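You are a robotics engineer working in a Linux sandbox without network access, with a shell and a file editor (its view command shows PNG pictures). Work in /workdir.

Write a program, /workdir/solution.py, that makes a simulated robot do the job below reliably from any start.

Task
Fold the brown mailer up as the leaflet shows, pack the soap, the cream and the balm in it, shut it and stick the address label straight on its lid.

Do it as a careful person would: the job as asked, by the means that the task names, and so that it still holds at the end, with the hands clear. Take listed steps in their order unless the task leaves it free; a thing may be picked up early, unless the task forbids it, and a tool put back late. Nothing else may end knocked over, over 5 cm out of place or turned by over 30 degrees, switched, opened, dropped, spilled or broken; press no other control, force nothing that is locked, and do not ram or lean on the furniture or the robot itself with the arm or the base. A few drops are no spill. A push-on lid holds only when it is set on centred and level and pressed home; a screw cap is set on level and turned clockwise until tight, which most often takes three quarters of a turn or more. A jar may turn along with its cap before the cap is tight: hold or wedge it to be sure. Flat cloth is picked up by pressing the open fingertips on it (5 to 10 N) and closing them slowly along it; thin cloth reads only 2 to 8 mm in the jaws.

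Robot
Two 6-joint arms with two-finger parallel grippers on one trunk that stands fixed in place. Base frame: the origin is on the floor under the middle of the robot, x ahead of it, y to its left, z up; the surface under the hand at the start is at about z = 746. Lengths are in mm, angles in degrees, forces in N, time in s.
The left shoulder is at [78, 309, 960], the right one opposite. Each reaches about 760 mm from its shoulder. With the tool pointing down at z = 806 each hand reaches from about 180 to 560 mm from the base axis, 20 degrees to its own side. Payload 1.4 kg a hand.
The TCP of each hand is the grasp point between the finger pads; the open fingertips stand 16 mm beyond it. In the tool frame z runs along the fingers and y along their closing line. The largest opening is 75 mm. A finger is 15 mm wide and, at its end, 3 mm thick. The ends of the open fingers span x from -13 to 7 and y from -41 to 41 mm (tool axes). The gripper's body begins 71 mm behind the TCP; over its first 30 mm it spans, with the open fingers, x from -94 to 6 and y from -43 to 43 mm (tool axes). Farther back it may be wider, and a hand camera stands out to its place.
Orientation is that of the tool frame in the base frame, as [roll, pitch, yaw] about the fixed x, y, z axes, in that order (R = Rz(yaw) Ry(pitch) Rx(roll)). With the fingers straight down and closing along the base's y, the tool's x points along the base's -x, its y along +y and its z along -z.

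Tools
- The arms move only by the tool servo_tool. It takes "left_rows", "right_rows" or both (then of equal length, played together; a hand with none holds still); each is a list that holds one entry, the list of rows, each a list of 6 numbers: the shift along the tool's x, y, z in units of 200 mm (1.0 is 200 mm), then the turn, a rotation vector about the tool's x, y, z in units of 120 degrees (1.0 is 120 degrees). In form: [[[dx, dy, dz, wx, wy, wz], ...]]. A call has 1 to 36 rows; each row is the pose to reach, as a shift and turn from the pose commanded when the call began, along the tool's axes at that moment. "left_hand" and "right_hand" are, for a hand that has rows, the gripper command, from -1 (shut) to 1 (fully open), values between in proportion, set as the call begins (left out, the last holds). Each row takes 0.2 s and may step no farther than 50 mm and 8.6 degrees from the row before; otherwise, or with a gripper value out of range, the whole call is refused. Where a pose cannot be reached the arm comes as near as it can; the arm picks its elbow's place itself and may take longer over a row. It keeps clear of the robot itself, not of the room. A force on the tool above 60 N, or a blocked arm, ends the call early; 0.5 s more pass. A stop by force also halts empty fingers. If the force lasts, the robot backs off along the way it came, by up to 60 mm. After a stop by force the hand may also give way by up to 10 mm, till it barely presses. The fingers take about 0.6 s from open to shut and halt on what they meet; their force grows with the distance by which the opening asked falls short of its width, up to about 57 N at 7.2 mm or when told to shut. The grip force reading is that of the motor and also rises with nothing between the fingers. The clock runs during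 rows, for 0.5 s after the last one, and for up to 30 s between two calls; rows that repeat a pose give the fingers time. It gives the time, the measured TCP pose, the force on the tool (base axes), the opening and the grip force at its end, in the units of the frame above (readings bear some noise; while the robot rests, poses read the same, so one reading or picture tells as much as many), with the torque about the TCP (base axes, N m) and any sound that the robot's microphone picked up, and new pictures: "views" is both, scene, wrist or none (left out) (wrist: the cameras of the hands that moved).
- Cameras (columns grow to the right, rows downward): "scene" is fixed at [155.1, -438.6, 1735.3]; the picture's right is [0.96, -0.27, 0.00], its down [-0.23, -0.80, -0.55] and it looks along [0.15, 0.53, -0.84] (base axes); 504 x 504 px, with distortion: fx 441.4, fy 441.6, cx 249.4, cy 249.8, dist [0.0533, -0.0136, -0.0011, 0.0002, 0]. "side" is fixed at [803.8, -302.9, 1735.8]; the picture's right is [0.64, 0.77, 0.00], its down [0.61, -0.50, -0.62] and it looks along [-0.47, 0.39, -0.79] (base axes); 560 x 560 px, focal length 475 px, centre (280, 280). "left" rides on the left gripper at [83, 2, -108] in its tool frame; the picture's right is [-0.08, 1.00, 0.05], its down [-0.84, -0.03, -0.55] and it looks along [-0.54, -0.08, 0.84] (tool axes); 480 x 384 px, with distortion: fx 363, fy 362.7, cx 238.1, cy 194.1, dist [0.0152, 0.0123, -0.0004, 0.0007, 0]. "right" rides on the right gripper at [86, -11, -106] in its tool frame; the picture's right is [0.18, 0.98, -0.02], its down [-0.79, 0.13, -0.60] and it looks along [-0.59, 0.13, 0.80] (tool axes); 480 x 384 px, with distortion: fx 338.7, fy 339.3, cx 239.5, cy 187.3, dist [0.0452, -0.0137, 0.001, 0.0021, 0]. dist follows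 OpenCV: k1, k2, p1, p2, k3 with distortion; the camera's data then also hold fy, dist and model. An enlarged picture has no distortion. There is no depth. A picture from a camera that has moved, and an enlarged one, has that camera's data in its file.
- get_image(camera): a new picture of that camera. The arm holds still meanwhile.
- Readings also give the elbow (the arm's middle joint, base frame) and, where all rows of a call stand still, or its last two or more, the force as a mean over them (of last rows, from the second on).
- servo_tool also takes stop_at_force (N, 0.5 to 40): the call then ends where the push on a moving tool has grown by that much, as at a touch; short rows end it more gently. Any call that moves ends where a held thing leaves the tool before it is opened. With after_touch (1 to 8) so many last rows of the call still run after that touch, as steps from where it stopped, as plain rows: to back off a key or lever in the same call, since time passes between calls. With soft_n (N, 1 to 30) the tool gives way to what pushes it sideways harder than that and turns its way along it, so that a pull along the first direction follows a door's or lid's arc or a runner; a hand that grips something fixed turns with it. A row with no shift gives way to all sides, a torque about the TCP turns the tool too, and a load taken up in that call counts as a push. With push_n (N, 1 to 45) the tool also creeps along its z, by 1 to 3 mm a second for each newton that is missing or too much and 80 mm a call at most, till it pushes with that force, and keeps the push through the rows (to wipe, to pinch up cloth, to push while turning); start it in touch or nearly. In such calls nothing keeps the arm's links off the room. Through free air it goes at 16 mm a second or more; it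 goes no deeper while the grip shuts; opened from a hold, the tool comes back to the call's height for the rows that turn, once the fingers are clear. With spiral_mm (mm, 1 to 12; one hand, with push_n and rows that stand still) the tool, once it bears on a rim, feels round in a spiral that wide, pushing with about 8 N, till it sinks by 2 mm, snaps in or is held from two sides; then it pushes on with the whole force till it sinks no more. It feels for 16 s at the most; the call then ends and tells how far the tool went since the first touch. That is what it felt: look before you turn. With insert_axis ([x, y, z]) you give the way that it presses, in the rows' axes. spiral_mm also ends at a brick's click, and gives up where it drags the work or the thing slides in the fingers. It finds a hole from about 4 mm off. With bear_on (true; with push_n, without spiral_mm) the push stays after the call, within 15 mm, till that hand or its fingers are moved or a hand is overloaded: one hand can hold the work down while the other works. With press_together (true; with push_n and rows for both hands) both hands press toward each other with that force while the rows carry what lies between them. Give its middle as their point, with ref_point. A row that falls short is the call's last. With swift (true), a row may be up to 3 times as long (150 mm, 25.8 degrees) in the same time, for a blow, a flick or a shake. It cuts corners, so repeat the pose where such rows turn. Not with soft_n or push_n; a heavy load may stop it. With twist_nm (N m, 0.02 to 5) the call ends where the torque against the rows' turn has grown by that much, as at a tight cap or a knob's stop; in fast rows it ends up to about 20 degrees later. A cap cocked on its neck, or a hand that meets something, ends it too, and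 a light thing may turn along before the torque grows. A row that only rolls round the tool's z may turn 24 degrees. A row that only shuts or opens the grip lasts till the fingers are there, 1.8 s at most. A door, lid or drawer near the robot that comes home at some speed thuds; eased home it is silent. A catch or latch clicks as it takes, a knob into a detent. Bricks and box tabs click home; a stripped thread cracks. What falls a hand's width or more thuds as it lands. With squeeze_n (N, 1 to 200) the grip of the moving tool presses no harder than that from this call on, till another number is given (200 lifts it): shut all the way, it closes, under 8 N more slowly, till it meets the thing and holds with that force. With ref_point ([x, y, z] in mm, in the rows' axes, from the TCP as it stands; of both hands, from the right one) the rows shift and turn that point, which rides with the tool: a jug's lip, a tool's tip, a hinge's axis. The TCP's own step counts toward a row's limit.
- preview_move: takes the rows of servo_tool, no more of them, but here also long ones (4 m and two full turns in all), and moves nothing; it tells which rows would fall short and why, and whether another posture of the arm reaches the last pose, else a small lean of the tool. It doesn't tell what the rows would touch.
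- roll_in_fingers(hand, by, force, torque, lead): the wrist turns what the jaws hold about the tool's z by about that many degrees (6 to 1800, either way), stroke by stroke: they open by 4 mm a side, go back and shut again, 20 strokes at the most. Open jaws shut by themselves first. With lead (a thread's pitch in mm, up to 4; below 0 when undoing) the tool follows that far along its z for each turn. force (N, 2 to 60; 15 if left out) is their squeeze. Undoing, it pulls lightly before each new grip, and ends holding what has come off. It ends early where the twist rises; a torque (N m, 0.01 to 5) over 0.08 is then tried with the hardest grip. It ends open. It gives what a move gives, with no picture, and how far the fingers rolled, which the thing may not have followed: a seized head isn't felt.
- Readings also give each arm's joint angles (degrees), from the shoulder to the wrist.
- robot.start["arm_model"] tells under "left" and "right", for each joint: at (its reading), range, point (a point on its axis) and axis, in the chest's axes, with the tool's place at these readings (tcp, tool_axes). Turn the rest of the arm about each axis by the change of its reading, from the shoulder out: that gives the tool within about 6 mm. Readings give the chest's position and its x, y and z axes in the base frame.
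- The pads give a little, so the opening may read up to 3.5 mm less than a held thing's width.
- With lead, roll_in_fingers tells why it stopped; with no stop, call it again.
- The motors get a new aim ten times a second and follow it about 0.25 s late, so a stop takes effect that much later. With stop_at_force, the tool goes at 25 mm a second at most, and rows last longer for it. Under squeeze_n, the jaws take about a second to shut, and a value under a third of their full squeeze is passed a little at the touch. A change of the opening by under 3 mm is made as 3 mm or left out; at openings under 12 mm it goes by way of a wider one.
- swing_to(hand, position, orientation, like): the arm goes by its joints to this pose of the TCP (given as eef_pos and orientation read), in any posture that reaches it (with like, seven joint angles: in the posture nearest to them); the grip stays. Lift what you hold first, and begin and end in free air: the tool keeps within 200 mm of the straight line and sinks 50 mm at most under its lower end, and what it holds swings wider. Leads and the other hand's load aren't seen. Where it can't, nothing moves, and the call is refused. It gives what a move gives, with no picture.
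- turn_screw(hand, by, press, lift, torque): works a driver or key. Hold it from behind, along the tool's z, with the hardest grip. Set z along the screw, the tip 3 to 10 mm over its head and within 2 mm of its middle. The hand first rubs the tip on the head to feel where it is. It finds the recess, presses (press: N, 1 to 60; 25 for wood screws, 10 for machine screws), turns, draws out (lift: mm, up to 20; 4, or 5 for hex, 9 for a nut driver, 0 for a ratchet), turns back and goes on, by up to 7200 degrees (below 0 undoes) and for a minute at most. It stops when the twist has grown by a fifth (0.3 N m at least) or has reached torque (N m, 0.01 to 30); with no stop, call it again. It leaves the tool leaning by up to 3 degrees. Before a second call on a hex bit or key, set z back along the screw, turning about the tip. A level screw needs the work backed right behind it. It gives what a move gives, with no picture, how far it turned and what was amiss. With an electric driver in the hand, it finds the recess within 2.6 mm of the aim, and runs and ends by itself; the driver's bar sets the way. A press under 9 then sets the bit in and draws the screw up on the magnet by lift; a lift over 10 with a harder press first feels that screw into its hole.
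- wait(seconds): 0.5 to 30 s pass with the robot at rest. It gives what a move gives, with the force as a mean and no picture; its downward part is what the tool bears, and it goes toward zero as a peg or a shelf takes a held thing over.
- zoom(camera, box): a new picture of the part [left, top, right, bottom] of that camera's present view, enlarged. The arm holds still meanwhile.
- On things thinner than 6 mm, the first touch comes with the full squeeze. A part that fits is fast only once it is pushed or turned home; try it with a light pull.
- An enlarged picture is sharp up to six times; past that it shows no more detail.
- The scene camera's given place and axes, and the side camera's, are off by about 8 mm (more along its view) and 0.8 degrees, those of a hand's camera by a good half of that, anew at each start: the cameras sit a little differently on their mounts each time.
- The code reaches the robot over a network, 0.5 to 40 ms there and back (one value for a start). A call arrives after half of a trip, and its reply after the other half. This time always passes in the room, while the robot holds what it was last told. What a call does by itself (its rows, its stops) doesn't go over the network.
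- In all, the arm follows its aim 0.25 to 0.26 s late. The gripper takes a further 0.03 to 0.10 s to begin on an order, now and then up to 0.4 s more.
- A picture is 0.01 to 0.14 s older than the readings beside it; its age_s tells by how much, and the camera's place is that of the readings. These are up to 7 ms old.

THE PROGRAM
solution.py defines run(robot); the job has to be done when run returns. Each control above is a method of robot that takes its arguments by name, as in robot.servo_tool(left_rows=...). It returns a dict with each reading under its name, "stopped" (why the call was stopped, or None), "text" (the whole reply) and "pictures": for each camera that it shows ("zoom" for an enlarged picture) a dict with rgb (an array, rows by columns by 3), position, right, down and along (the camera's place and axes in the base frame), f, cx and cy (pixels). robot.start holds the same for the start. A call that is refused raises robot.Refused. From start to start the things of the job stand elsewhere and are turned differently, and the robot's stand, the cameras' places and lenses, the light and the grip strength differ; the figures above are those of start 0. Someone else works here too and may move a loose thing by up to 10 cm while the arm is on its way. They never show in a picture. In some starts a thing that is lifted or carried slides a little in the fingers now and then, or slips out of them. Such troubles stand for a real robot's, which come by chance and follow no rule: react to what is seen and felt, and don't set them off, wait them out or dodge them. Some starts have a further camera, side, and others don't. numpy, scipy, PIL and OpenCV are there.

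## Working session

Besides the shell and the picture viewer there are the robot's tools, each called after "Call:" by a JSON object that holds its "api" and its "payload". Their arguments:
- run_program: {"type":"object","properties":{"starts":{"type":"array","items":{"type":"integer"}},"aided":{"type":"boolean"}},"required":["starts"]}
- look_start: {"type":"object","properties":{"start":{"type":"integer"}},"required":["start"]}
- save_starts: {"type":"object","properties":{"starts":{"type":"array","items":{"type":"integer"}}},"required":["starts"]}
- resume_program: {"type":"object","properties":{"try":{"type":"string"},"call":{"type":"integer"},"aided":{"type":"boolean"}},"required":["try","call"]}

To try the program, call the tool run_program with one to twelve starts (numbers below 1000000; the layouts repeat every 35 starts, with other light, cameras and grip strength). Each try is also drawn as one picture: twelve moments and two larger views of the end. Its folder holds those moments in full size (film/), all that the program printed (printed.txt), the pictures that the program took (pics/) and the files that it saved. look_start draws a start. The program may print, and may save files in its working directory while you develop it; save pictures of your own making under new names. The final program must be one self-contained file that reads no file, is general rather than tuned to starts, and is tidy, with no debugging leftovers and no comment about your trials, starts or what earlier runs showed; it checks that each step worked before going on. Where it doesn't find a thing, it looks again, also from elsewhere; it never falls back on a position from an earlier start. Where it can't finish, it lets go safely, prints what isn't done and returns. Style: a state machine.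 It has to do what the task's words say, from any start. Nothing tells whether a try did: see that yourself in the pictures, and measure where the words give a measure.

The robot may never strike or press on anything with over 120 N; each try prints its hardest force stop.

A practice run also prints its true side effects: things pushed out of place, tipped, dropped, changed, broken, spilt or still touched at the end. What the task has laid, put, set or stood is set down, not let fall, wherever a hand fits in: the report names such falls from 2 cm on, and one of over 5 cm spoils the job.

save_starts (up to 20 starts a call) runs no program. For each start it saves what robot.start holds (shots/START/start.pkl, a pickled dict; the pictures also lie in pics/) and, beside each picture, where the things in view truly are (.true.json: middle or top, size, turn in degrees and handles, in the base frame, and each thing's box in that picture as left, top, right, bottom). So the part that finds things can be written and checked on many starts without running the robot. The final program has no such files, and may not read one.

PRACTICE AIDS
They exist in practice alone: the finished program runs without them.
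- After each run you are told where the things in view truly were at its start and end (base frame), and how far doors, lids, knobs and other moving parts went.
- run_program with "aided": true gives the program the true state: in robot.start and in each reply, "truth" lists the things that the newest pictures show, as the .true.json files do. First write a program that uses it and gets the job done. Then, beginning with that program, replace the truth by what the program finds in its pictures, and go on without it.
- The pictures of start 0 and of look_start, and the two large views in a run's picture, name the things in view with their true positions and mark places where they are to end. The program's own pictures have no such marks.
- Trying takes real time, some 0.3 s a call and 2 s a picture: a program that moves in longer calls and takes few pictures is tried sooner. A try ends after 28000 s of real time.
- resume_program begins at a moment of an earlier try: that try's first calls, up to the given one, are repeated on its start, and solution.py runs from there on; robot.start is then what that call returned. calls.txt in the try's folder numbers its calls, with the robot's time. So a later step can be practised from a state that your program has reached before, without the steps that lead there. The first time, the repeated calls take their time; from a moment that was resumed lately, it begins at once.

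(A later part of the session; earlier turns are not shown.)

```bash
cd /workdir && cat > /tmp/e2.py <<'E'
import sys; sys.path.insert(0,'/workdir/tools')
from ed import sub, between
sub('m_label','self.rig.line(hand, under[::-1] + [before], 40, opening)','self.rig.line(hand, [under[-1], self.at_feeder(*grip, tilt, opening, 26, 3)], 40, opening)')
sub('g_sight','''def fit_label(view, tint, height):
    """The label's place, if it shows lying at about this height."""''','''def fit_label(view, tint, plane):
    """The label's place, if it shows lying about in this plane."""''')
sub('g_sight','view.on_plane(hull, view.pose, height)[:, :2].astype(np.float32))\n        if np.abs(np.sort','view.on_plane(hull, inv(plane) @ view.pose, 0)[:, :2].astype(np.float32))\n        if np.abs(np.sort')
sub('g_sight','place = placed(*middle, wrap(yaw + 90 * (size[1] > size[0]), 180), height)','place = plane @ placed(*middle, wrap(yaw + 90 * (size[1] > size[0]), 180))')
sub('g_sight','tint, FEEDER_HEIGHT)','tint, frame(p=FEEDER_HEIGHT * EZ))')
sub('m_label','tint, top[2, 3])','tint, top)')
between('m_label','    def lay_label(','    def rub_label(','''    def slip_of_label(self, sheet):
        """The move of the right hand, in its own axes, that brings the label it holds to the place sheet."""
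        pose, normal = self.arms["right"].pose, sheet[:3, 2]
        spots = [(corners(Block(sheet, LABEL)), normal + way, 280) for way in (0.5 * EY + EZ, EY + 2 * EZ)]
        for view in self.views("left", spots):
            label = fit_label(view, self.arms["left"].tint, sheet)
            off = label and inv(sheet) @ label.place
            note("held label", label and (off[:3, 3], heading_of(off)))  # TRACE
            if label and np.linalg.norm(off[:3, 3]) < 50:
                slip = placed(*off[:2, 3], heading_of(off))
                if steps_between(np.eye(4), slip, 7, 3) > 1:
                    return inv(pose) @ sheet @ inv(sheet @ slip) @ pose
                break
        return np.eye(4)

    def on_top(self, u, v):
        return self.behind("lid", (LID_AT + DEPTH - u, v), {})

    def stick_label(self):
        """Set the far end on the lid's back edge and lower the rest; the left hand pins it while the right one lets go."""
        arm = self.arms["right"]
        grip, tilt, length = self.burdens["right"].grip
        slope = 90 - tilt + DROOP * math.cos(math.radians(100 - tilt))
        touch = polar(length, slope) + (1, 0)
        above = self.at_lid(*grip, tilt, *(touch + (0, 40)))
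        sheet = self.place @ frame(rot(EY, slope), (LABEL[0], 0, HEIGHT + 42)) @ frame(p=-LABEL * EX)
        self.park("left")
        arm.load = [(*p, 14) for p in apply(inv(above) @ sheet, [(u, v, 0) for u in (-52, 0, 52) for v in (-32, 0, 32)])]
        self.go("right", above)
        arm.load = []
        st(self, "over lid", "right"); note(lab())  # TRACE
        slip = self.slip_of_label(sheet)
        if not self.has_label():
            del self.burdens["right"]
            raise Failure("the label has slipped out of the fingers")

        def at(out, up, opening=0.0):
            return self.at_lid(*grip, tilt, out, up, opening) @ slip

        self.park("left")
        self.rig.line("right", [at(*(touch + (0, up))) for up in (40, 8, -6)], 25)
        st(self, "touched", "right"); note(lab())  # TRACE
        self.rig.line("right", [at(length - 9, 34), at(length - 3, 18)], 30)
        st(self, "laid", "right"); note(lab())  # TRACE
        del self.burdens["right"]
        pin, = self.plan("left", [self.on_top(44, 14)], lambda t: 2 * t[:, 2, 2] + t[:, 0, 0] / 2)
        self.go("left", shifted(pin, 20 * EZ), 0, [pin], 40)
        self.rig.press("left", -7 * EZ)
        self.rig.play({"right": [at(length - 3, 17, opening) for opening in (8, 20, 20)]}, {"right": 20})
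        self.rig.line("right", [at(length + out, 14, 20) for out in (10, 28)], 25)
        st(self, "released", "right"); note(lab())  # TRACE
        self.lift_off("left")
        for hand in HANDS:
            self.park(hand)

''')
between('k_lid','        bent, ajar = self.angles["tuck"]','        for lid, tilt, force in','''        def swing(pose, tuck, lid, on_tuck):
            shape = self.shape({"tuck": tuck, "lid": lid})
            on_face = (min(90 + 7 * lid, 220) - on_tuck * (47 + 108 * math.cos(math.radians(tuck)))) / 80
            push = on_tuck * self.panel("tuck", shape)[:3, 2] + on_face * self.panel("lid", shape)[:3, 2] + extra
            path = through(arm.goal, [shifted(pose(), shallow * corner(lid)[:3, 1])], 40)
            pushes = np.linspace(arm.push, push, len(path) + 1)[1:]
            self.rig.play({hand: path, mate: [backstop]}, None,
                          {hand: pushes, mate: [-0.7 * max(p @ ahead, 0) * ahead for p in pushes]})
            self.angles.update(tuck=max(bent, SPRING * (tuck - 11)), lid=max(ajar, SPRING * (lid - 11)))
            self.place = shifted(origin, ((self.arms[mate].tip - apply(backstop, TIP)) @ ahead) * ahead)
            st(self, f"swing {tuck:.0f} {lid:.0f} {extra} {gap(origin, self.place)[0]:.1f}", hand)  # TRACE
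            return np.clip(extra + 0.6 * arm.lag(shifted(pose(), shallow * corner(lid)[:3, 1])), -3.5, 3.5)

        bent, ajar = self.angles["tuck"], self.angles["lid"]
        tucked = ajar > 66 and bent > 70
        start = (110, 66) if tucked else (bent, ajar, 14)
        lean, = self.choose(hand, [(b / 150, (b,)) for b in range(0, 51, 5)],
                            [(lambda b, k=k: at(b, *k), self.shape({"tuck": k[0], "lid": k[1]}), opening)
                             for k in (start, (110, 66))], False, ["tuck", "lid", "front"])
        self.go(hand, shifted(on_lid(ajar, 140), 15 * EZ) if tucked else at(lean, *start), opening)
        clear, backstop = self.plan(mate, [self.behind("back", (106, -s * v), {}, off) for v, off in ((30, 12), (0, 0))])
        self.go(mate, clear, 0, [backstop], 40)
        origin, extra, shallow = self.place, np.zeros(3), 0.0
        for tuck, lid in () if tucked else CURL:
            tuck, lid = max(tuck, bent + 4), max(lid, ajar + min(lid, 12))
            extra = swing(lambda: at(lean, tuck, lid), tuck, lid, min(0.05 * tuck - 1, 4.2))
            if tuck in (100, 106):
                seen = self.glance(hand, {"tuck": tuck, "lid": lid})
                if seen and seen.angles["tuck"] < 75:
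                    raise Failure("the tuck has not curled")
                if seen:
                    miss = arm.tip - apply(at(lean, seen.angles["tuck"], seen.angles["lid"]), TIP)
                    shallow += 0.7 * np.clip(miss @ corner(lid)[:3, 1] - shallow, -8, 8)
                    note("shallow", shallow)  # TRACE
        for lid, tilt, on_tuck in ((67, 116, 3), (71, 126, 1), (76, 140, 0), (83, 158, 0)):
            if lid > ajar:
                extra = swing(lambda: on_lid(lid, tilt), 100, lid, on_tuck)
''')
sub('k_lid','SPRING = 0.64\n','''SPRING = 0.64
# Angles of tuck and lid on the way into the box.
CURL = ((52, 7), (64, 12), (77, 15), (90, 17), (100, 21), (101, 28), (103, 35), (106, 42), (110, 48), (113, 53), (113, 58), (113, 63))
''')
sub('n_job','''        if self.angles["tuck"] < 58 and self.angles["lid"] < 10:
            self.take_side("left")
        self.shut_lid("right")''','''        self.make_way("right")
        self.shut_lid("right")''')
sub('n_job','''        self.break_tuck("right")
''','''        self.break_tuck("right")
        self.release("left")
        self.park("left")
''')
sub('n_job','''        self.make_way("right")
        self.shut_lid''','''        if "left" in self.holds:
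            self.release("left")
            self.park("left")
            self.look("right", "lid", "tuck")
        self.make_way("right")
        self.shut_lid''')
E
python3 /tmp/e2.py; cat exp/job.py; cat tools/bm; export OMP_NUM_THREADS=1; timeout 500 tools/bm job 080_start176/ck_424.pkl 1 70 | cut -c1-170
```

```text
def main(robot):
    DEV['patience']=2; job=revive(Job,robot); job.run()
#!/bin/sh
# build + mock: tools/bm exp runs/../ck.pkl [start]
cd /workdir; python3 tools/build.py exp/$1.py ${2:+runs/$2} && timeout 200 python3 tools/mock.py ${3:-31} | cut -c1-440 | grep -v " at \[\|^ *[~^]*$" | tail -${4:-14}
[424 0s] == CHECKPOINT lid TRUE 
[433 7s] look [0. 0. 0.] 90%/3     0s
[433 7s] choose right (45,) [0. 0.]
[434 13s] plan left ['69/55/144', '69/55/144'] [0.  0.4]
[443 24s] look [0. 0. 0.] 90%/3  lid 21(99) tuck 100(99)   0s
[443 24s] glance False TRUE 
[443 24s] shallow -0.00
[449 27s] look [0. 0. 0.] 90%/3  lid 42(99) tuck 106(99)   0s
[449 27s] glance False TRUE 
[449 27s] shallow -0.00
[458 35s]  TRUE 
[459 36s]  TRUE 
[463 40s] TRUE 
[468 47s] look [0. 0. 0.] 90%/3  lid 90(99) tuck 90(99)   0s
[468 47s] == CHECKPOINT peel TRUE 
[470 50s] f.state[0])(*self.state[1:]) | self.find_label(self.around(self.label, 230) + self.beside("right")) | label = fit_label(view, self.arms["right"].tint, frame(p=F
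[470 50s] wall 2 cpu 3
```

```bash
cd /workdir && grep -n "label\|opening\|width" tools/mock.py | cut -c1-260
```

```text
5:def width():
10:        if n=='pick': return f.f_locals.get('width',30)
20:            if s.first: s.r[h+'_grip_width']=a.opening
28:            if h+'_hand' in k: s.r[h+'_grip_width']=max(width(),37.5*(k[h+'_hand']+1))
48:g['fit_label']=lambda v,t,z:g['Block'](P('address label',75,90) if z>70 else g['shifted'](g['DEV']['job'].place,(0,0,z)),g['LABEL'])
```

```bash
cd /workdir && sed -n 5,13p tools/mock.py && python3 - <<'E'
import sys; sys.path.insert(0,'/workdir/tools')
from ed import sub
sub('/workdir/tools/mock.py',"P('address label',75,90) if z>70 else g['shifted'](g['DEV']['job'].place,(0,0,z))","P('address label',75,90) if z[2,3]==75 else z@g['placed'](0,0,4*(z[2,3]>80))")
sub('/workdir/tools/mock.py',"        if n=='pick'","        if n=='take_label': return 0.3\n        if n=='pick'")
E
export OMP_NUM_THREADS=1; timeout 500 tools/bm job 080_start176/ck_424.pkl 1 16 | cut -c1-170
```

```text
def width():
    f=sys._getframe()
    while f:
        n=f.f_code.co_name
        if n in('take_side','roll_flap'): return 8.6
        if n=='pick': return f.f_locals.get('width',30)
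        f=f.f_back
    return 2
class R:
[468 47s] == CHECKPOINT peel TRUE 
[470 50s] found address label [ 335. -360.   75.] -33.00 [114.  76.   0.]
[470 50s] label plan (1, 10) 55 55 0 0.25
[473 59s] == CHECKPOINT stick TRUE 
[477 61s] look [0. 0. 0.] 90%/3     0s
[481 70s] held label (array([0., 0., 0.]), 4.000000000000001)
[484 78s] plan left ['60/11/180'] [0.3]
[494 99s] label seen [0. 0. 0. 0. 0. 0.] 
[494 99s] == CHECKPOINT rub TRUE 
[495 102s] plan left ['180/21/180', '180/21/180', '180/21/180', '180/21/180', '180/21/180', '180/21/180', '180/21/180', '180/21/180'] [0.3 0.3 0.3 0.3 0.3 0.3 0.3 0.2]
[511 127s] look [0. 0. 0.] 90%/3     0s
[513 130s] label seen [0. 0. 0. 0. 0. 0.] 
[513 130s] label off [0. 0. 0. 0. 0. 0.]   TRUE 
[514 131s] !! {'sound': 'click, click'}
[516 133s] !! {'sound': 'click, click'}
[517 136s] wall 4 cpu 4
```

Call:
{"api": "resume_program", "payload": {"try": "080_start176", "call": 424, "aided": true}}

```text
start 176: the program ran to its end; ended at 993 s after 93 calls; force stops 0; side effects: none; picture: runs/081_start176/film.png
truly, at the start (base frame, mm): brown mailer middle [385.0, 10.0, 761.0], turned -110.0 degrees; soap middle [546.0, 473.0, 775.0], turned 94.0 degrees; brown mailer inside top [389.0, 9.0, 763.0], turned -110.0 degrees; cream middle [470.0, 420.0, 776.0], turned 135.0 degrees; balm middle [429.0, 330.0, 774.0], turned -53.0 degrees; address label middle [335.0, -360.0, 835.0], turned -123.0 degrees; label feeder middle [356.0, -374.0, 797.0], turned -123.0 degrees; teal t-shirt middle [269.0, -564.0, 797.0], its own corners (two of the hem, then the upper outer ends) [[259.0, -642.0, 761.0], [257.0, -568.0, 761.0], [368.0, -526.0, 761.0], [181.0, -607.0, 761.0]], the middle of its top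 edge [292.0, -482.0, 765.0], 19% lying open; washcloth middle [481.0, -550.0, 781.0], its own corners [[465.0, -596.0, 763.0], [546.0, -518.0, 763.0], [449.0, -526.0, 799.0], [380.0, -608.0, 763.0]], 28% lying open; brown mailer right inner wall middle [318.0, -177.0, 761.0], turned to 0.0 degrees (shut 90.0, open 0.0); brown mailer right wall top middle [330.0, -145.0, 761.0], turned to 0.0 degrees (shut 90.0, open 0.0); right drawer of the table middle [380.0, -279.0, 665.0], slid to 0.0 (shut 0.0, open 310.0); order board middle [483.0, 401.0, 763.0], turned -32.0 degrees; brown mailer right outer wall middle [342.0, -112.0, 761.0], turned to -0.0 degrees (shut 90.0, open 0.0); brown mailer right back ear middle [427.0, -132.0, 761.0], turned to 0.0 degrees (shut 90.0, open 0.0); brown mailer right lid wing middle [513.0, -152.0, 761.0], turned to 0.0 degrees (shut 90.0, open 0.0)
truly, at the end (base frame, mm): brown mailer middle [395.0, 28.0, 761.0], turned -91.0 degrees; soap middle [391.0, 30.0, 790.0], turned -91.0 degrees; brown mailer inside top [399.0, 28.0, 763.0], turned -91.0 degrees; cream middle [412.0, 29.0, 772.0], turned 88.0 degrees; balm middle [374.0, 27.0, 771.0], turned -91.0 degrees; address label middle [398.0, 29.0, 824.0], turned -92.0 degrees; teal t-shirt middle [269.0, -564.0, 797.0], its own corners (two of the hem, then the upper outer ends) [[259.0, -642.0, 761.0], [257.0, -568.0, 761.0], [368.0, -526.0, 761.0], [181.0, -607.0, 761.0]], the middle of its top edge [292.0, -482.0, 765.0], 19% lying open; label feeder middle [356.0, -374.0, 797.0], turned -123.0 degrees; order board middle [483.0, 401.0, 763.0], turned -32.0 degrees; washcloth middle [481.0, -550.0, 781.0], its own corners [[465.0, -596.0, 763.0], [546.0, -518.0, 763.0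], [449.0, -526.0, 799.0], [380.0, -608.0, 763.0]], 28% lying open; left drawer of the table middle [408.0, 322.0, 665.0], slid to 42.9 (shut 0.0, open 310.0); brown mailer left wall top middle [397.0, 123.0, 825.0], turned to 80.8 degrees (shut 90.0, open 0.0); brown mailer left front ear middle [366.0, 124.0, 792.0], turned to 89.5 degrees (shut 90.0, open 0.0); right drawer of the table middle [380.0, -279.0, 665.0], slid to 0.0 (shut 0.0, open 310.0); brown mailer left outer wall middle [397.0, 126.0, 793.0], turned to 89.6 degrees (shut 90.0, open 0.0); brown mailer left inner wall middle [397.0, 119.0, 795.0], turned to 98.4 degrees (shut 90.0, open 0.0)
truly, parts that move: brown mailer right inner wall turns from 90 (shut) to 0 (open) degrees: 0 at the start, 0 to 110.5 on the way, 97.2 at the end; brown mailer right wall top turns from 90 (shut) to 0 (open) degrees: 0 at the start, -0.4 to 98.7 on the way, 82.1 at the end; right drawer of the table slides from 0 (shut) to 310 (open) mm: 0 at the start, 0 to 0 on the way, 0 at the end; brown mailer right outer wall turns from 90 (shut) to 0 (open) degrees: -0 at the start, -0.3 to 90.6 on the way, 89.6 at the end; brown mailer right back ear turns from 90 (shut) to 0 (open) degrees: 0 at the start, -27.8 to 167.7 on the way, 89.5 at the end; brown mailer right lid wing turns from 90 (shut) to 0 (open) degrees: 0 at the start, 0 to 157.6 on the way, 91.7 at the end; brown mailer left front ear turns from 90 (shut) to 0 (open) degrees: -0 at the start, -15.3 to 163.4 on the way, 89.5 at the end; left drawer of the table slides from 0 (shut) to 310 (open) mm: 42.9 at the start, 42.9 to 42.9 on the way, 42.9 at the end
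The mailer is packed, shut and labelled.
```

```bash
cd /workdir && tools/nn 081_start176 'CHECKPOINT lid' 60 165
```

```text
424 == lid 
433 look [0.2 -0.1 -0.] 85%/3 1s
436 swing 52 8 [0. 0. 0.] -0.5 r at [26.1 0.2 201.2] err [1.4 0.2 0.3] F [2.7 0.4 1.6] w 47.0 Lback ear=90 Linner=98 Llid wing=90 Louter=90 Ltop=81 Rback ear=90 Rlid
437 swing 64 13 [-0.1 0.1 -0.5] -0.5 r at [12.3 -0.1 186.2] err [2.8 -0.1 -0.1] F [1.2 -0.5 2.2] w 47.0 lid=14 tuck flap=64
438 swing 77 15 [-0.4 -0.1 -0.6] -0.5 r at [7.7 -2. 172.9] err [-0.2 -2. -0.8] F [-3. -0.2 3.6] w 47.0 lid=16 tuck flap=79
439 swing 90 17 [-0.3 0.2 -0.8] -0.7 r at [5.1 -2.6 158.2] err [-2.5 -2.6 -3.5] F [-4.7 -1.6 3.7] w 47.2 lid=18 tuck flap=95
440 swing 100 21 [0.1 0.6 -1.3] -0.7 r at [-1.3 -2.2 145.1] err [-5.4 -2.2 -5.] F [3.7 2.2 4.4] w 47.2 lid=25 tuck flap=103
443 look [0.4 -2. -0.4] 59%/3 UNSOUND lid 26(33) tuck 100(27) 2s
443 glance False lid=25 tuck flap=103
443 shallow -0.20
444 swing 101 28 [0.6 0.8 -1.5] -1.8 r at [-7.1 -0.8 137.9] err [-2.8 -0.8 -4.4] F [0. -0.6 2.7] w 47.2 Rtop=82 lid=31 tuck flap=107
445 swing 103 35 [1. 1.1 -2.] -2.0 r at [-14.2 -1.9 127.] err [-1. -1.9 -5.9] F [-0.2 0.5 2.7] w 47.2 front=90 lid=39
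446 swing 106 42 [1.2 1.3 -2.2] -1.9 r at [-22.4 -1.2 113.5] err [-2.7 -1.2 -8.6] F [-1.9 1.7 3.2] w 47.2 lid=49
449 look [1.4 -2.9 -0.7] 67%/3 lid 49(18) tuck 108(16) OFF [0.8 -3. -0.7] 1s
449 glance False lid=49 tuck flap=108
449 shallow -0.10
450 swing 110 48 [1.8 1.7 -2.4] -1.7 r at [-26.2 -1.1 104.] err [-3.2 -1.1 -7.6] F [0.8 -0.2 1.7] w 47.3 box[394, 26, 761] yaw0 lid=56
451 swing 113 53 [1.5 0.9 -1.2] -1.0 r at [-28.9 -1.2 96.2] err [-3.7 -1.2 -6.8] F [-1.4 -1.4 4.] w 47.3 lid=60
452 swing 113 58 [1.8 0.8 -0.7] -1.1 r at [-28.9 -0.9 90.5] err [-1.5 -0.9 -5.3] F [-1.8 -0.7 4.2] w 47.2 lid=64 tuck flap=112
453 swing 113 63 [1.1 -0.2 1.] -1.2 r at [-28.7 -1.1 87.1] err [1. -1.1 -1.3] F [-2.5 0.2 2.7] w 47.2 Rfront ear=90 lid=67 tuck flap=115
454 swing 100 67 [-0.3 -1.6 3.1] 3.0 r at [-34. -0.8 89.7] err [4. -0.8 5.1] F [-0.5 -0.2 1.1] w 47.0 box[398, 26, 761] yaw-1 tuck flap=110
455 swing 100 71 [3.1 1.9 -1.4] 2.4 r at [-36.7 2.6 82.9] err [-0.3 2.6 1.1] F [-2.9 -0.7 1.2] w 47.2 box[398, 27, 761] yaw-1 lid=70 tuck flap=104
456 swing 100 76 [3. 1.3 -1.7] 2.5 r at [-38.9 3. 79.8] err [1.4 3. 0.8] F [-4.7 -1.8 3.8] w 47.0 lid=74 tuck flap=102
457 swing 100 83 [1. -1.1 0.5] 2.9 r at [-40.2 -0.9 74.2] err [3.2 -0.9 -0.2] F [-2.2 -1.4 1.1] w 47.2 Rinner=97 box[397, 27, 761] yaw-1 lid=83 tuck flap=96
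458 pressed r at [-40.9 -0.1 65.7] err [3. -0.1 -0.5] F [-0.6 -0.4 4.5] w 47.0 lid=91 tuck flap=88
458 lid=91 tuck flap=88
459 pressed r at [-39.1 -0.7 63.1] err [4.7 -0.7 0.4] F [-2.1 -3.3 14.5] w 47.0 
459 lid=91 tuck flap=88
463 off r at [-42.1 1.6 133.1] err [1.8 1.6 0.3] F [-1.1 -0.5 -1.1] w 47.0 Lfront ear=90 box[398, 27, 761] yaw-1
463 lid=92 tuck flap=88
468 look [0.7 1.2 -1.7] 84%/3 lid 92(70) tuck 83(20) 2s
468 == peel Router=90
470 found address label [324.7 -362.4] err [-3.4 -3.1 -2.7 -0.8] [0. 0.]
470 label plan (1, 10) 55 55 0 0.25
472 label pinched r at [-86.8 -371. 90.8] err [1.5 -0.2 3.5] F [-0.6 0.5 -0.1] w 0.3 
473 == stick 
477 look [0.1 -0.4 0.2] 77%/3 WRONG LbackE 84/90 1s
479 over lid r at [-14.3 -0. 173.8] err [0.5 -0. -1.7] F [-0.8 -6.7 -0.4] w 0.3 
479 [415.0, 29.0, 900.0] -91.0 47 [860.0, 940.0]
481 held label (array([3.8, 1.8, -1.7]), -1.08045563723574)
483 touched r at [-14.8 -0.8 130.4] err [-0.1 -0.8 1.] F [-0.3 -0.2 0.7] w 0.3 
483 [415.0, 29.0, 859.0] -91.0 44 [821.0, 896.0]
484 laid r at [-38.3 -0.8 81.9] err [1.6 -0.8 -1.1] F [1. -0.9 0.5] w 0.1 box[396, 27, 761] yaw-1
484 [403.0, 29.0, 836.0] -92.0 2 [825.0, 848.0]
488 released r at [-64.8 -1. 85.2] err [0.3 -1. -2.] F [0. 1.8 -0.6] w 20.2 
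488 [399.0, 29.0, 824.0] -92.0 0 [821.0, 827.0]
494 label seen [-0.1 0.6 1.5 0. 0. -0.4] [399.0, 29.0, 824.0] -92.0 2 [821.0, 827.0]
494 == rub box[396, 28, 761] yaw-1
511 look [-2.6 0.6 -0.4] 79%/3 1s
513 label seen [2. 0.3 1.4 0. 0. 0.] [398.0, 29.0, 824.0] -92.0 2 [821.0, 827.0]
513 label off [2. 0.3 1.4 0. 0. 0.] [398.0, 29.0, 824.0] -92.0 2 [821.0, 827.0] [395.0, 28.0, 761.0] -91.0 0 [760.0, 763.0] box[395, 28, 761] yaw-1 lid=91
517 wall 227 cpu 13
```

```bash
cd /workdir && export OMP_NUM_THREADS=1
cat > /tmp/t.py <<'E'
import sys; sys.path.insert(0,'/workdir/tools')
from data import *
job=job_of('081_start176',-1); a=job.arms['right']; c=a.chain
np.set_printoptions(precision=2)
for e in load('081_start176'):
    if e['n'] in (437,440,446,452,456):
        q=e['q']['right'][0]; t=c.links(q)[0]
        C=np.stack([apply(c.links(q+a.lead(q,ax))[0],TIP)-apply(t,TIP) for ax in np.eye(3)],1); w,v=np.linalg.eigh((C+C.T)/2); print(e['n'],q,w,v.T.round(1).tolist(), 'rot err',gap(e['goal']['right'],e['pose']['right'])[3:])
E
python3 /tmp/t.py
```

```text
437 [ 32.38  29.31  79.81  46.64  51.97 -49.09] [2.01 5.51 7.08] [[-0.3, -0.7, 0.6], [-0.7, 0.6, 0.3], [-0.6, -0.3, -0.7]] rot err [ 0.38 -0.24 -0.22]
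440 [ 33.14  29.07  89.32  38.23  52.26 -48.2 ] [1.77 5.32 7.48] [[-0.3, -0.7, 0.7], [-0.7, 0.6, 0.4], [-0.7, -0.4, -0.6]] rot err [-0.33  1.96 -0.23]
446 [ 40.3   17.24 119.17   3.96  66.75 -50.27] [0.91 5.15 9.77] [[0.4, 0.6, -0.7], [0.7, -0.7, -0.1], [-0.6, -0.4, -0.7]] rot err [-0.78  1.54  0.1 ]
452 [ 45.47  17.63 135.13 -23.61  77.9  -54.84] [ 0.52  5.15 10.6 ] [[0.5, 0.6, -0.6], [-0.7, 0.7, 0.0], [0.5, 0.4, 0.8]] rot err [-0.3   1.12 -0.05]
456 [ 43.9   19.29 131.57 -17.68  72.85 -50.83] [ 0.58  5.12 10.48] [[0.5, 0.6, -0.7], [0.7, -0.7, -0.1], [-0.5, -0.4, -0.7]] rot err [ 0.6  -0.98  0.05]
```

```bash
cd /workdir && export OMP_NUM_THREADS=1 && python3 - <<'E'
import sys; sys.path.insert(0,'/workdir/tools')
from ed import sub, between
sub('k_lid','''            path = through(arm.goal, [shifted(pose(), shallow * corner(lid)[:3, 1])], 40)''','''            path = through(arm.goal, [shifted(pose, shallow * corner(lid)[:3, 1])], 40)''')
sub('k_lid','''            return np.clip(extra + 0.6 * arm.lag(shifted(pose(), shallow * corner(lid)[:3, 1])), -3.5, 3.5)''','''            return np.clip(extra + 0.08 * (apply(path[-1], TIP) - arm.tip), -3, 3)''')
sub('k_lid','swing(lambda: at(lean, tuck, lid), tuck','swing(at(lean, tuck, lid), tuck')
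sub('k_lid','swing(lambda: on_lid(lid, tilt), 100','swing(on_lid(lid, tilt), 100')
sub('k_lid','(110, 48), (113, 53), (113, 58), (113, 63))','(111, 48), (115, 53), (115, 58), (115, 63))')
sub('g_sight','seen.share() > 0.55 and not seen.vague()','seen.share() > 0.5 and not seen.vague()')
E
python3 tools/build.py exp/job.py; cat tools/mm; (timeout 280 python3 tools/mock.py 9 | grep "FAIL\|Not done\|packed, shut\|wall \| | " | cut -c1-300) & (timeout 280 python3 tools/mock.py 20 | grep "FAIL\|Not done\|packed, shut\|wall \| | " | cut -c1-300); wait
```

```text
#!/bin/sh
# mock several starts, show only trouble
cd /workdir; python3 tools/build.py exp/${X:-job}.py
echo "$@" | tr ' ' '\n' | OMP_NUM_THREADS=1 xargs -P2 -I{} sh -c 'timeout 250 python3 tools/mock.py {} > /tmp/mm_{}.txt 2>&1'
for n in "$@"; do awk -v n=$n '/CHECKPOINT/{s=$5" "$6" "$7} /folding place/{fp=$0; sub(/.*place/,"",fp)} /FAILURE|Error|no view| q\[/{l=$0; sub(/^[^\]]*\] /,"",l); print "   ",s,":",l} END{print n,fp,"->",s}' /tmp/mm_$n.txt | sed 's/TRUE//; s/  */ /g' | cut -c1-190; done
[9 24s] tience']=2; job=revive(Job,robot); job.run() | self.state = getattr(self, "state_" + self.state[0])(*self.state[1:]) | self.find_cartons(CARTONS, self.beside("left")) | for hull in patches(coloured(view, self.arms["left"].tint, name), 9)[:name in missing]: | light, red, yellow = np.moveaxis(
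[9 24s] wall 0 cpu 1
[9 24s] tience']=2; job=revive(Job,robot); job.run() | self.state = getattr(self, "state_" + self.state[0])(*self.state[1:]) | self.find_cartons(CARTONS, self.beside("left")) | for hull in patches(coloured(view, self.arms["left"].tint, name), 9)[:name in missing]: | light, red, yellow = np.moveaxis(
[9 24s] wall 0 cpu 1
```

```bash
cd /workdir && export OMP_NUM_THREADS=1 && python3 - <<'E'
import sys; sys.path.insert(0,'/workdir/tools')
from ed import sub, between
sub('g_sight','''            for name in CARTONS:
                for hull''','''            for name in sorted(missing):
                for hull''')
E
timeout 560 tools/mm 9 10 11 12 13 14 15 16 17 18 19 20 | head -50
```

```text
9 [ 1.9 370. -65. ] -> rub 
 wing right : q[ 19 27 109 12 33 -53] margin 31 plate 202 table 91 mate 112 lid 1 boxes [37, 151, 210, 65, 63, 335]
10 [ 9.2 395. 15. ] -> rub 
 wing right : q[ 19 27 109 12 33 -53] margin 31 plate 202 table 91 mate 112 lid 1 boxes [37, 154, 204, 80, 60, 407]
11 [ 6.9 400. 25. ] -> rub 
12 [ 1.7 430. -75. ] -> rub 
13 [ 2.2 435. -45. ] -> rub 
14 [ 0.3 400. -75. ] -> rub 
15 [ 4. 450. -60.] -> rub 
 wing right : q[ 19 27 109 12 33 -53] margin 31 plate 202 table 91 mate 112 lid 1 boxes [37, 161, 162, 87, 68, 359]
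16 [ 6. 385. 20.] -> rub 
17 [ 2.6 440. -65. ] -> rub 
18 [ 3.3 430. -20. ] -> rub 
19 [ 2.8 385. -70. ] -> rub 
 peel : FAILURE the label is out of the right hand's reach ['state_peel', 'plan_label']
 peel : FAILURE the label is out of the right hand's reach ['state_peel', 'plan_label']
 peel : FAILURE the label is out of the right hand's reach ['state_peel', 'plan_label']
20 [ 13.2 385. 55. ] -> peel 
```

```bash
cd /workdir && export OMP_NUM_THREADS=1 && cat > tools/lab.py <<'E'
"""label plan on all 35 layouts"""
import sys; sys.path.insert(0,'/workdir/tools')
from data import *
job=job_of('081_start176',1); job.arms['left'].wanted=job.arms['left'].q=vec(-35,-8,112,68,90,0)
for a in job.arms.values(): a.errors=ERROR_MEAN.copy()
for n in map(int,sys.argv[1:]) if sys.argv[1:] else range(35):
    T={}
    for f in glob.glob(f'/workdir/shots/{n}/pics/*.true.json')+glob.glob(f'/workdir/shots/{n}/*.true.json'):
        d=json.load(open(f)); 
        for t in (d if isinstance(d,list) else d.get('things',d.get('truth'))): T[t['name']]=t
    t=T['address label']; label=Block(placed(*t['centre'][:2],t['yaw']+90,75),LABEL)
    job.label=job.obstacles['label']=label; job.obstacles["feeder"] = Block(label.place @ frame(p=(28, 0, -40)), vec(58, 60, 37)); job.obstacles["right"] = Block(placed(400, label.place[1, 3] - 430, 0), vec(400, 300, 85))
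    job.obstacles.pop('board',None); job.obstacles.pop('leaflet',None)
    job.nearest=T['brown mailer']['centre'][0]-28; job.place=job.box_place(210,0,25,60); DEV['notes'].clear()
    try: job.plan_label()
    except Failure as e: pass
    print(n,t['centre'][:2],t['yaw']+90,DEV['notes'][-1][17:],end=' | ' if n%2==0 else '\n')
    if sys.argv[1:]:
        o=[(w,b,tl) for w in (1,-1) for b in range(-50,51,10) for tl in range(40,71,5)]
        for k in ((26,-9),(18,-9),(10,-11),(-45,90)):
            s=job.strain('right',[job.at_feeder(*g,28,*k) for g in o],job.angles,28,PANELS,False); g=o[s.argmin()]
            print(k,g,'%.2f'%s.min(),why(job,'right',job.at_feeder(*g,28,*k),job.angles,28))
E
python3 tools/lab.py; python3 tools/lab.py 20
```

```text
0 [344.0, -276.0] 2.0  (-1, -30) 40 60 15 10.11 | 1 [335.0, -360.0] -33.0  (1, 20) 55 50 0 0.43
2 [342.0, -487.0] 9.0  (-1, 0) 50 55 30 3.25 | 3 [410.0, -227.0] -30.0  (1, 0) 55 55 0 0.26
4 [390.0, -364.0] 10.0  (-1, 0) 50 55 30 3.31 | 5 [472.0, -374.0] -9.0  (1, 20) 60 50 0 0.32
6 [470.0, -373.0] -18.0  (1, 10) 60 55 0 0.20 | 7 [435.0, -372.0] 20.0  (-1, 10) 50 50 45 3.56
8 [341.0, -453.0] 13.0  (-1, 0) 45 55 30 3.40 | 9 [366.0, -465.0] 3.0  (-1, 0) 50 55 30 3.24
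10 [482.0, -319.0] -13.0  (1, 10) 60 55 0 0.18 | 11 [353.0, -322.0] 0.0  (1, 20) 40 50 0 1.51
12 [506.0, -427.0] 10.0  (1, 20) 60 50 0 0.37 | 13 [416.0, -419.0] 15.0  (-1, 10) 55 55 30 3.36
14 [381.0, -447.0] -22.0  (1, 20) 40 50 0 0.81 | 15 [454.0, -439.0] -1.0  (1, 10) 45 55 0 0.61
16 [416.0, -331.0] 1.0  (1, 20) 40 50 0 0.88 | 17 [401.0, -457.0] 15.0  (-1, 10) 50 55 45 3.36
18 [392.0, -375.0] -29.0  (1, 10) 55 55 0 0.32 | 19 [329.0, -423.0] 4.0  (-1, -10) 50 55 30 3.41
20 [313.0, -273.0] -11.0  (1, 40) 40 40 30 33.36 | 21 [322.0, -402.0] -4.0  (-1, -40) 40 55 15 9.75
22 [404.0, -263.0] 7.0  (1, 20) 40 50 0 0.80 | 23 [487.0, -317.0] -29.0  (1, -10) 60 55 0 0.12
24 [350.0, -440.0] -4.0  (-1, -20) 55 60 30 3.08 | 25 [403.0, -281.0] 18.0  (-1, 0) 40 55 30 3.55
26 [399.0, -298.0] 4.0  (1, 20) 40 50 0 0.93 | 27 [427.0, -403.0] -17.0  (1, 20) 55 50 0 0.51
28 [467.0, -269.0] 43.0  (-1, 10) 40 55 45 3.66 | 29 [403.0, -496.0] -3.0  (1, 20) 40 50 0 1.07
30 [385.0, -327.0] -15.0  (1, 20) 55 50 0 0.44 | 31 [374.0, -398.0] 9.0  (-1, 0) 50 55 30 3.23
32 [479.0, -431.0] -36.0  (1, 0) 60 55 0 0.12 | 33 [486.0, -333.0] 16.0  (1, 10) 45 55 0 0.63
34 [387.0, -275.0] 21.0  (-1, 0) 40 55 30 3.61 | 20 [313.0, -273.0] -11.0  (1, 40) 40 40 30 33.36 | (26, -9) (1, 50, 40) 4.18 q[ 53  41 121  62 134  13] margin 26 plate 1 table 33 mate 303 front 36 boxes [11, 124, 4, 21]
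(18, -9) (1, 50, 40) 0.69 q[ 52  41 121  62 135  11] margin 26 plate 8 table 33 mate 309 front 28 boxes [18, 124, 4, 15]
(10, -11) (1, 40, 40) 0.67 q[ 52  31 130  49 136   1] margin 39 plate 7 table 46 mate 321 bottom 38 boxes [15, 124, 4, 13]
(-45, 90) (1, -40, 40) 0.00 q[-14 -42 156  29  48 -94] margin 19 plate 87 table 162 mate 470 bottom 38 boxes [37, 106, 85, 88]
```

```bash
cd /workdir && export OMP_NUM_THREADS=1 && python3 - <<'E'
import sys; sys.path.insert(0,'/workdir/tools')
from ed import sub, between
sub('m_label','for k in ((26, -9), (-45, 90))))','for k in ((12, -8), (-45, 90))))')
between('m_label','        hand, opening = "right", 28','        self.rig.grip(hand, 0, 4)','''        hand, opening = "right", np.interp(tilt, (40, 55), (32, 28))
        low = abs(grip[1]) / 25 - opening * math.sin(math.radians(tilt)) / 2
        # The free end does not give way to a push from above, so the fingertips go down clear of it.
        above, *under = (self.at_feeder(*grip, tilt, opening, *k) for k in ((13, 22), (13, low), (12, low), (-8, low), (-9, 3)))
        self.go(hand, above, opening, under, 40)
''')
sub('m_label','self.at_feeder(*grip, tilt, opening, 26, 3)], 40','self.at_feeder(*grip, tilt, opening, 13, 3), above], 40')
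E
python3 tools/lab.py
```

```text
0 [344.0, -276.0] 2.0  (1, 20) 40 50 0 0.94 | 1 [335.0, -360.0] -33.0  (1, 10) 55 55 0 0.39
2 [342.0, -487.0] 9.0  (-1, 0) 50 55 30 3.24 | 3 [410.0, -227.0] -30.0  (1, 0) 60 55 0 0.16
4 [390.0, -364.0] 10.0  (-1, 0) 50 55 30 3.26 | 5 [472.0, -374.0] -9.0  (1, 20) 60 50 0 0.29
6 [470.0, -373.0] -18.0  (1, 10) 60 55 0 0.18 | 7 [435.0, -372.0] 20.0  (1, 20) 45 50 0 1.35
8 [341.0, -453.0] 13.0  (-1, 0) 50 55 30 3.30 | 9 [366.0, -465.0] 3.0  (-1, 0) 50 55 30 3.20
10 [482.0, -319.0] -13.0  (1, 10) 60 55 0 0.18 | 11 [353.0, -322.0] 0.0  (1, 20) 40 50 0 1.30
12 [506.0, -427.0] 10.0  (1, 20) 60 50 0 0.31 | 13 [416.0, -419.0] 15.0  (-1, 10) 60 55 30 3.29
14 [381.0, -447.0] -22.0  (1, 20) 45 50 0 0.73 | 15 [454.0, -439.0] -1.0  (1, 20) 50 55 0 0.51
16 [416.0, -331.0] 1.0  (1, 20) 40 50 0 0.80 | 17 [401.0, -457.0] 15.0  (-1, 10) 55 55 45 3.24
18 [392.0, -375.0] -29.0  (1, 20) 60 50 0 0.28 | 19 [329.0, -423.0] 4.0  (-1, -10) 50 55 30 3.35
20 [313.0, -273.0] -11.0  (1, 40) 40 40 30 5.11 | 21 [322.0, -402.0] -4.0  (1, 40) 40 40 30 5.03
22 [404.0, -263.0] 7.0  (1, 20) 45 50 0 0.71 | 23 [487.0, -317.0] -29.0  (1, -10) 60 55 0 0.12
24 [350.0, -440.0] -4.0  (-1, -20) 55 60 30 3.12 | 25 [403.0, -281.0] 18.0  (1, 0) 40 55 0 1.22
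26 [399.0, -298.0] 4.0  (1, 20) 40 50 0 0.83 | 27 [427.0, -403.0] -17.0  (1, 20) 60 50 0 0.40
28 [467.0, -269.0] 43.0  (-1, 10) 45 55 45 3.57 | 29 [403.0, -496.0] -3.0  (1, 20) 40 50 0 0.99
30 [385.0, -327.0] -15.0  (1, 20) 55 50 0 0.42 | 31 [374.0, -398.0] 9.0  (-1, 0) 50 55 30 3.20
32 [479.0, -431.0] -36.0  (1, -10) 60 55 0 0.12 | 33 [486.0, -333.0] 16.0  (1, 0) 60 55 0 0.45
34 [387.0, -275.0] 21.0  (-1, 0) 40 55 30 3.53 | 
```

```bash
cd /workdir && export OMP_NUM_THREADS=1 && timeout 300 tools/mm 20 4 && python3 tools/build.py exp/job.py
```

```text
20 [ 13.2 385. 55. ] -> rub 
4 [ 4.2 425. 0. ] -> rub 
```

Call:
{"api": "run_program", "payload": {"starts": [184,185,186,187,188,189,190,191,192,193,194,195], "aided": true}}

```text
start 184: the program ran to its end; ended at 1026 s after 525 calls; force stops 0; side effects: none; picture: runs/082_start184/film.png
truly, at the start (base frame, mm): brown mailer middle [346.0, -138.0, 741.0], turned -103.0 degrees; soap middle [507.0, 378.0, 755.0], turned 142.0 degrees; brown mailer inside top [350.0, -139.0, 743.0], turned -103.0 degrees; cream middle [496.0, 276.0, 755.0], turned -72.0 degrees; balm middle [528.0, 192.0, 755.0], turned 170.0 degrees; address label middle [366.0, -465.0, 815.0], turned -87.0 degrees; brown mailer front wall middle [261.0, -118.0, 741.0], turned to 0.0 degrees (shut 90.0, open 0.0); brown mailer left front ear middle [289.0, -1.0, 741.0], turned to -0.0 degrees (shut 90.0, open 0.0); brown mailer left outer wall middle [376.0, -11.0, 741.0], turned to -0.0 degrees (shut 90.0, open 0.0); brown mailer back wall middle [432.0, -157.0, 741.0], turned to -0.0 degrees (shut 90.0, open 0.0); brown mailer right front ear middle [235.0, -235.0, 741.0], turned to -0.0 degrees (shut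 90.0, open 0.0); brown mailer right outer wall middle [317.0, -264.0, 741.0], turned to -0.0 degrees (shut 90.0, open 0.0); brown mailer left wall top middle [383.0, 23.0, 741.0], turned to 0.0 degrees (shut 90.0, open 0.0); brown mailer left back ear middle [458.0, -40.0, 741.0], turned to 0.0 degrees (shut 90.0, open 0.0); brown mailer right wall top middle [309.0, -298.0, 741.0], turned to 0.0 degrees (shut 90.0, open 0.0); brown mailer right back ear middle [404.0, -274.0, 741.0], turned to 0.0 degrees (shut 90.0, open 0.0)
truly, at the end (base frame, mm): brown mailer middle [380.0, 20.0, 741.0], turned -62.0 degrees; soap middle [373.0, 18.0, 771.0], turned 121.0 degrees; brown mailer inside top [383.0, 22.0, 743.0], turned -62.0 degrees; cream middle [392.0, 28.0, 752.0], turned -63.0 degrees; balm middle [359.0, 12.0, 752.0], turned 117.0 degrees; address label middle [381.0, 21.0, 804.0], turned -62.0 degrees; label feeder middle [392.0, -464.0, 777.0], turned -87.0 degrees; teal t-shirt middle [278.0, -693.0, 777.0], its own corners (two of the hem, then the upper outer ends) [[268.0, -772.0, 742.0], [265.0, -698.0, 741.0], [376.0, -655.0, 741.0], [189.0, -736.0, 741.0]], the middle of its top edge [300.0, -611.0, 745.0], 19% lying open; brown mailer left wall top middle [335.0, 105.0, 805.0], turned to 79.6 degrees (shut 90.0, open 0.0); order board middle [510.0, 276.0, 743.0], turned 3.0 degrees; brown mailer left back ear middle [363.0, 119.0, 771.0], turned to 89.5 degrees (shut 90.0, open 0.0); brown mailer left outer wall middle [334.0, 107.0, 773.0], turned to 89.7 degrees (shut 90.0, open 0.0); brown mailer left inner wall middle [337.0, 101.0, 775.0], turned to 99.7 degrees (shut 90.0, open 0.0); brown mailer left lid wing middle [340.0, 98.0, 779.0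], turned to 89.1 degrees (shut 90.0, open 0.0); brown mailer left front ear middle [307.0, 90.0, 772.0], turned to 89.5 degrees (shut 90.0, open 0.0); washcloth middle [490.0, -680.0, 762.0], its own corners [[473.0, -726.0, 743.0], [554.0, -647.0, 743.0], [458.0, -655.0, 779.0], [389.0, -738.0, 743.0]], 28% lying open
truly, parts that move: brown mailer front wall turns from 90 (shut) to 0 (open) degrees: 0 at the start, 0 to 145 on the way, 89.2 at the end; brown mailer left front ear turns from 90 (shut) to 0 (open) degrees: -0 at the start, -18.9 to 164.8 on the way, 89.5 at the end; brown mailer left outer wall turns from 90 (shut) to 0 (open) degrees: -0 at the start, -0 to 90.6 on the way, 89.7 at the end; brown mailer back wall turns from 90 (shut) to 0 (open) degrees: -0 at the start, -0.3 to 149 on the way, 91 at the end; brown mailer right front ear turns from 90 (shut) to 0 (open) degrees: -0 at the start, -18.9 to 165.8 on the way, 89.5 at the end; brown mailer right outer wall turns from 90 (shut) to 0 (open) degrees: -0 at the start, -0.4 to 90.5 on the way, 89.6 at the end; brown mailer left wall top turns from 90 (shut) to 0 (open) degrees: 0 at the start, 0 to 98.1 on the way, 79.6 at the end; brown mailer left back ear turns from 90 (shut) to 0 (open) degrees: 0 at the start, -30.6 to 156.4 on the way, 89.5 at the end
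The mailer is packed, shut and labelled.

start 185: the program ran to its end; ended at 1090 s after 572 calls; force stops 0; side effects: none; picture: runs/082_start185/film.png
truly, at the start (base frame, mm): brown mailer middle [422.0, -1.0, 751.0], turned -112.0 degrees; soap middle [493.0, 435.0, 766.0], turned 11.0 degrees; brown mailer inside top [425.0, -3.0, 753.0], turned -112.0 degrees; cream middle [423.0, 391.0, 766.0], turned 89.0 degrees; balm middle [370.0, 365.0, 765.0], turned 113.0 degrees; address label middle [482.0, -319.0, 825.0], turned -103.0 degrees; label feeder middle [507.0, -325.0, 787.0], turned -103.0 degrees; teal t-shirt middle [446.0, -582.0, 787.0], its own corners (two of the hem, then the upper outer ends) [[451.0, -661.0, 752.0], [435.0, -589.0, 751.0], [535.0, -526.0, 751.0], [367.0, -641.0, 751.0]], the middle of its top edge [453.0, -497.0, 755.0], 19% lying open; order board middle [419.0, 405.0, 753.0], turned -60.0 degrees; brown mailer right inner wall middle [348.0, -186.0, 751.0], turned to 0.0 degrees (shut 90.0, open 0.0); brown mailer right wall top middle [360.0, -154.0, 751.0], turned to 0.0 degrees (shut 90.0, open 0.0); brown mailer right outer wall middle [373.0, -122.0, 751.0], turned to -0.0 degrees (shut 90.0, open 0.0); brown mailer right back ear middle [458.0, -145.0, 751.0], turned to 0.0 degrees (shut 90.0, open 0.0); brown mailer right front ear middle [297.0, -80.0, 751.0], turned to -0.0 degrees (shut 90.0, open 0.0); right drawer of the table middle [500.0, -280.0, 655.0], slid to 0.0 (shut 0.0, open 310.0); brown mailer right lid wing middle [543.0, -168.0, 751.0], turned to 0.0 degrees (shut 90.0, open 0.0)
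truly, at the end (base frame, mm): brown mailer middle [370.0, 32.0, 751.0], turned -91.0 degrees; soap middle [363.0, 33.0, 781.0], turned -91.0 degrees; brown mailer inside top [374.0, 32.0, 753.0], turned -91.0 degrees; cream middle [387.0, 33.0, 763.0], turned -89.0 degrees; balm middle [349.0, 36.0, 762.0], turned 90.0 degrees; address label middle [372.0, 34.0, 814.0], turned -90.0 degrees; order board middle [420.0, 405.0, 753.0], turned -60.0 degrees; teal t-shirt middle [446.0, -582.0, 787.0], its own corners (two of the hem, then the upper outer ends) [[451.0, -661.0, 752.0], [435.0, -589.0, 751.0], [535.0, -526.0, 751.0], [367.0, -641.0, 751.0]], the middle of its top edge [453.0, -497.0, 755.0], 19% lying open; label feeder middle [507.0, -325.0, 787.0], turned -103.0 degrees; brown mailer left wall top middle [371.0, 128.0, 815.0], turned to 80.2 degrees (shut 90.0, open 0.0); brown mailer left front ear middle [340.0, 128.0, 782.0], turned to 89.5 degrees (shut 90.0, open 0.0); brown mailer left outer wall middle [372.0, 131.0, 783.0], turned to 89.6 degrees (shut 90.0, open 0.0); brown mailer left inner wall middle [371.0, 124.0, 785.0], turned to 99.1 degrees (shut 90.0, open 0.0); brown mailer left lid wing middle [372.0, 120.0, 789.0], turned to 89.1 degrees (shut 90.0, open 0.0); brown mailer left back ear middle [402.0, 127.0, 781.0], turned to 89.5 degrees (shut 90.0, open 0.0); left drawer of the table middle [456.0, 318.0, 655.0], slid to 0.0 (shut 0.0, open 310.0)
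truly, parts that move: brown mailer right inner wall turns from 90 (shut) to 0 (open) degrees: 0 at the start, -0.2 to 112.1 on the way, 95.9 at the end; brown mailer right wall top turns from 90 (shut) to 0 (open) degrees: 0 at the start, 0 to 98.1 on the way, 83.4 at the end; brown mailer right outer wall turns from 90 (shut) to 0 (open) degrees: -0 at the start, -0 to 90.6 on the way, 89.6 at the end; brown mailer right back ear turns from 90 (shut) to 0 (open) degrees: 0 at the start, -34 to 165.2 on the way, 89.5 at the end; brown mailer right front ear turns from 90 (shut) to 0 (open) degrees: -0 at the start, -26.2 to 165.7 on the way, 89.5 at the end; right drawer of the table slides from 0 (shut) to 310 (open) mm: 0 at the start, 0 to 0 on the way, 0 at the end; brown mailer right lid wing turns from 90 (shut) to 0 (open) degrees: 0 at the start, 0 to 157.5 on the way, 91.4 at the end; brown mailer left front ear turns from 90 (shut) to 0 (open) degrees: -0 at the start, -26.2 to 163.9 on the way, 89.5 at the end
stow cream: the cream has slipped out of the fingers
The mailer is packed, shut and labelled.

start 186: the program ran to its end; ended at 159 s after 117 calls; force stops 0; side effects: none; picture: runs/082_start186/film.png
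truly, at the start (base frame, mm): brown mailer middle [422.0, 157.0, 752.0], turned -119.0 degrees; soap middle [383.0, 454.0, 765.0], turned 90.0 degrees; brown mailer inside top [426.0, 155.0, 753.0], turned -119.0 degrees; cream middle [475.0, 484.0, 766.0], turned -91.0 degrees; balm middle [542.0, 491.0, 765.0], turned 98.0 degrees; address label middle [353.0, -322.0, 825.0], turned -90.0 degrees; label feeder middle [379.0, -322.0, 788.0], turned -90.0 degrees; teal t-shirt middle [341.0, -556.0, 787.0], its own corners (two of the hem, then the upper outer ends) [[341.0, -635.0, 752.0], [329.0, -562.0, 751.0], [433.0, -506.0, 751.0], [259.0, -611.0, 751.0]], the middle of its top edge [353.0, -472.0, 755.0], 19% lying open; right drawer of the table middle [368.0, -259.0, 655.0], slid to 45.2 (shut 0.0, open 310.0); washcloth middle [549.0, -515.0, 772.0], its own corners [[539.0, -563.0, 753.0], [609.0, -474.0, 753.0], [514.0, -494.0, 789.0], [457.0, -586.0, 753.0]], 28% lying open; order board middle [461.0, 479.0, 753.0], turned 114.0 degrees; brown mailer right inner wall middle [325.0, -17.0, 752.0], turned to 0.0 degrees (shut 90.0, open 0.0); brown mailer right wall top middle [342.0, 13.0, 752.0], turned to 0.0 degrees (shut 90.0, open 0.0); brown mailer left front ear middle [405.0, 304.0, 752.0], turned to -0.0 degrees (shut 90.0, open 0.0); brown mailer right back ear middle [439.0, 10.0, 752.0], turned to 0.0 degrees (shut 90.0, open 0.0); brown mailer right lid wing middle [521.0, -25.0, 752.0], turned to 0.0 degrees (shut 90.0, open 0.0)
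truly, at the end (base frame, mm): brown mailer middle [422.0, 157.0, 752.0], turned -119.0 degrees; soap middle [383.0, 454.0, 765.0], turned 90.0 degrees; brown mailer inside top [426.0, 155.0, 753.0], turned -119.0 degrees; cream middle [475.0, 484.0, 766.0], turned -91.0 degrees; balm middle [542.0, 491.0, 765.0], turned 98.0 degrees; address label middle [353.0, -322.0, 825.0], turned -90.0 degrees; brown mailer right outer wall middle [359.0, 43.0, 752.0], turned to -0.0 degrees (shut 90.0, open 0.0); brown mailer right front ear middle [288.0, 94.0, 752.0], turned to -0.0 degrees (shut 90.0, open 0.0); brown mailer right wall top middle [342.0, 13.0, 752.0], turned to 0.0 degrees (shut 90.0, open 0.0); brown mailer right inner wall middle [325.0, -17.0, 752.0], turned to 0.0 degrees (shut 90.0, open 0.0); brown mailer right back ear middle [439.0, 10.0, 752.0], turned to 0.0 degrees (shut 90.0, open 0.0); brown mailer front wall middle [346.0, 199.0, 752.0], turned to 0.0 degrees (shut 90.0, open 0.0); brown mailer back wall middle [499.0, 113.0, 752.0], turned to -0.0 degrees (shut 90.0, open 0.0); brown mailer right lid wing middle [521.0, -25.0, 752.0], turned to 0.0 degrees (shut 90.0, open 0.0); brown mailer lid middle [574.0, 71.0, 752.0], turned to -0.0 degrees (shut 90.0, open 0.0); brown mailer left front ear middle [405.0, 304.0, 752.0], turned to -0.0 degrees (shut 90.0, open 0.0)
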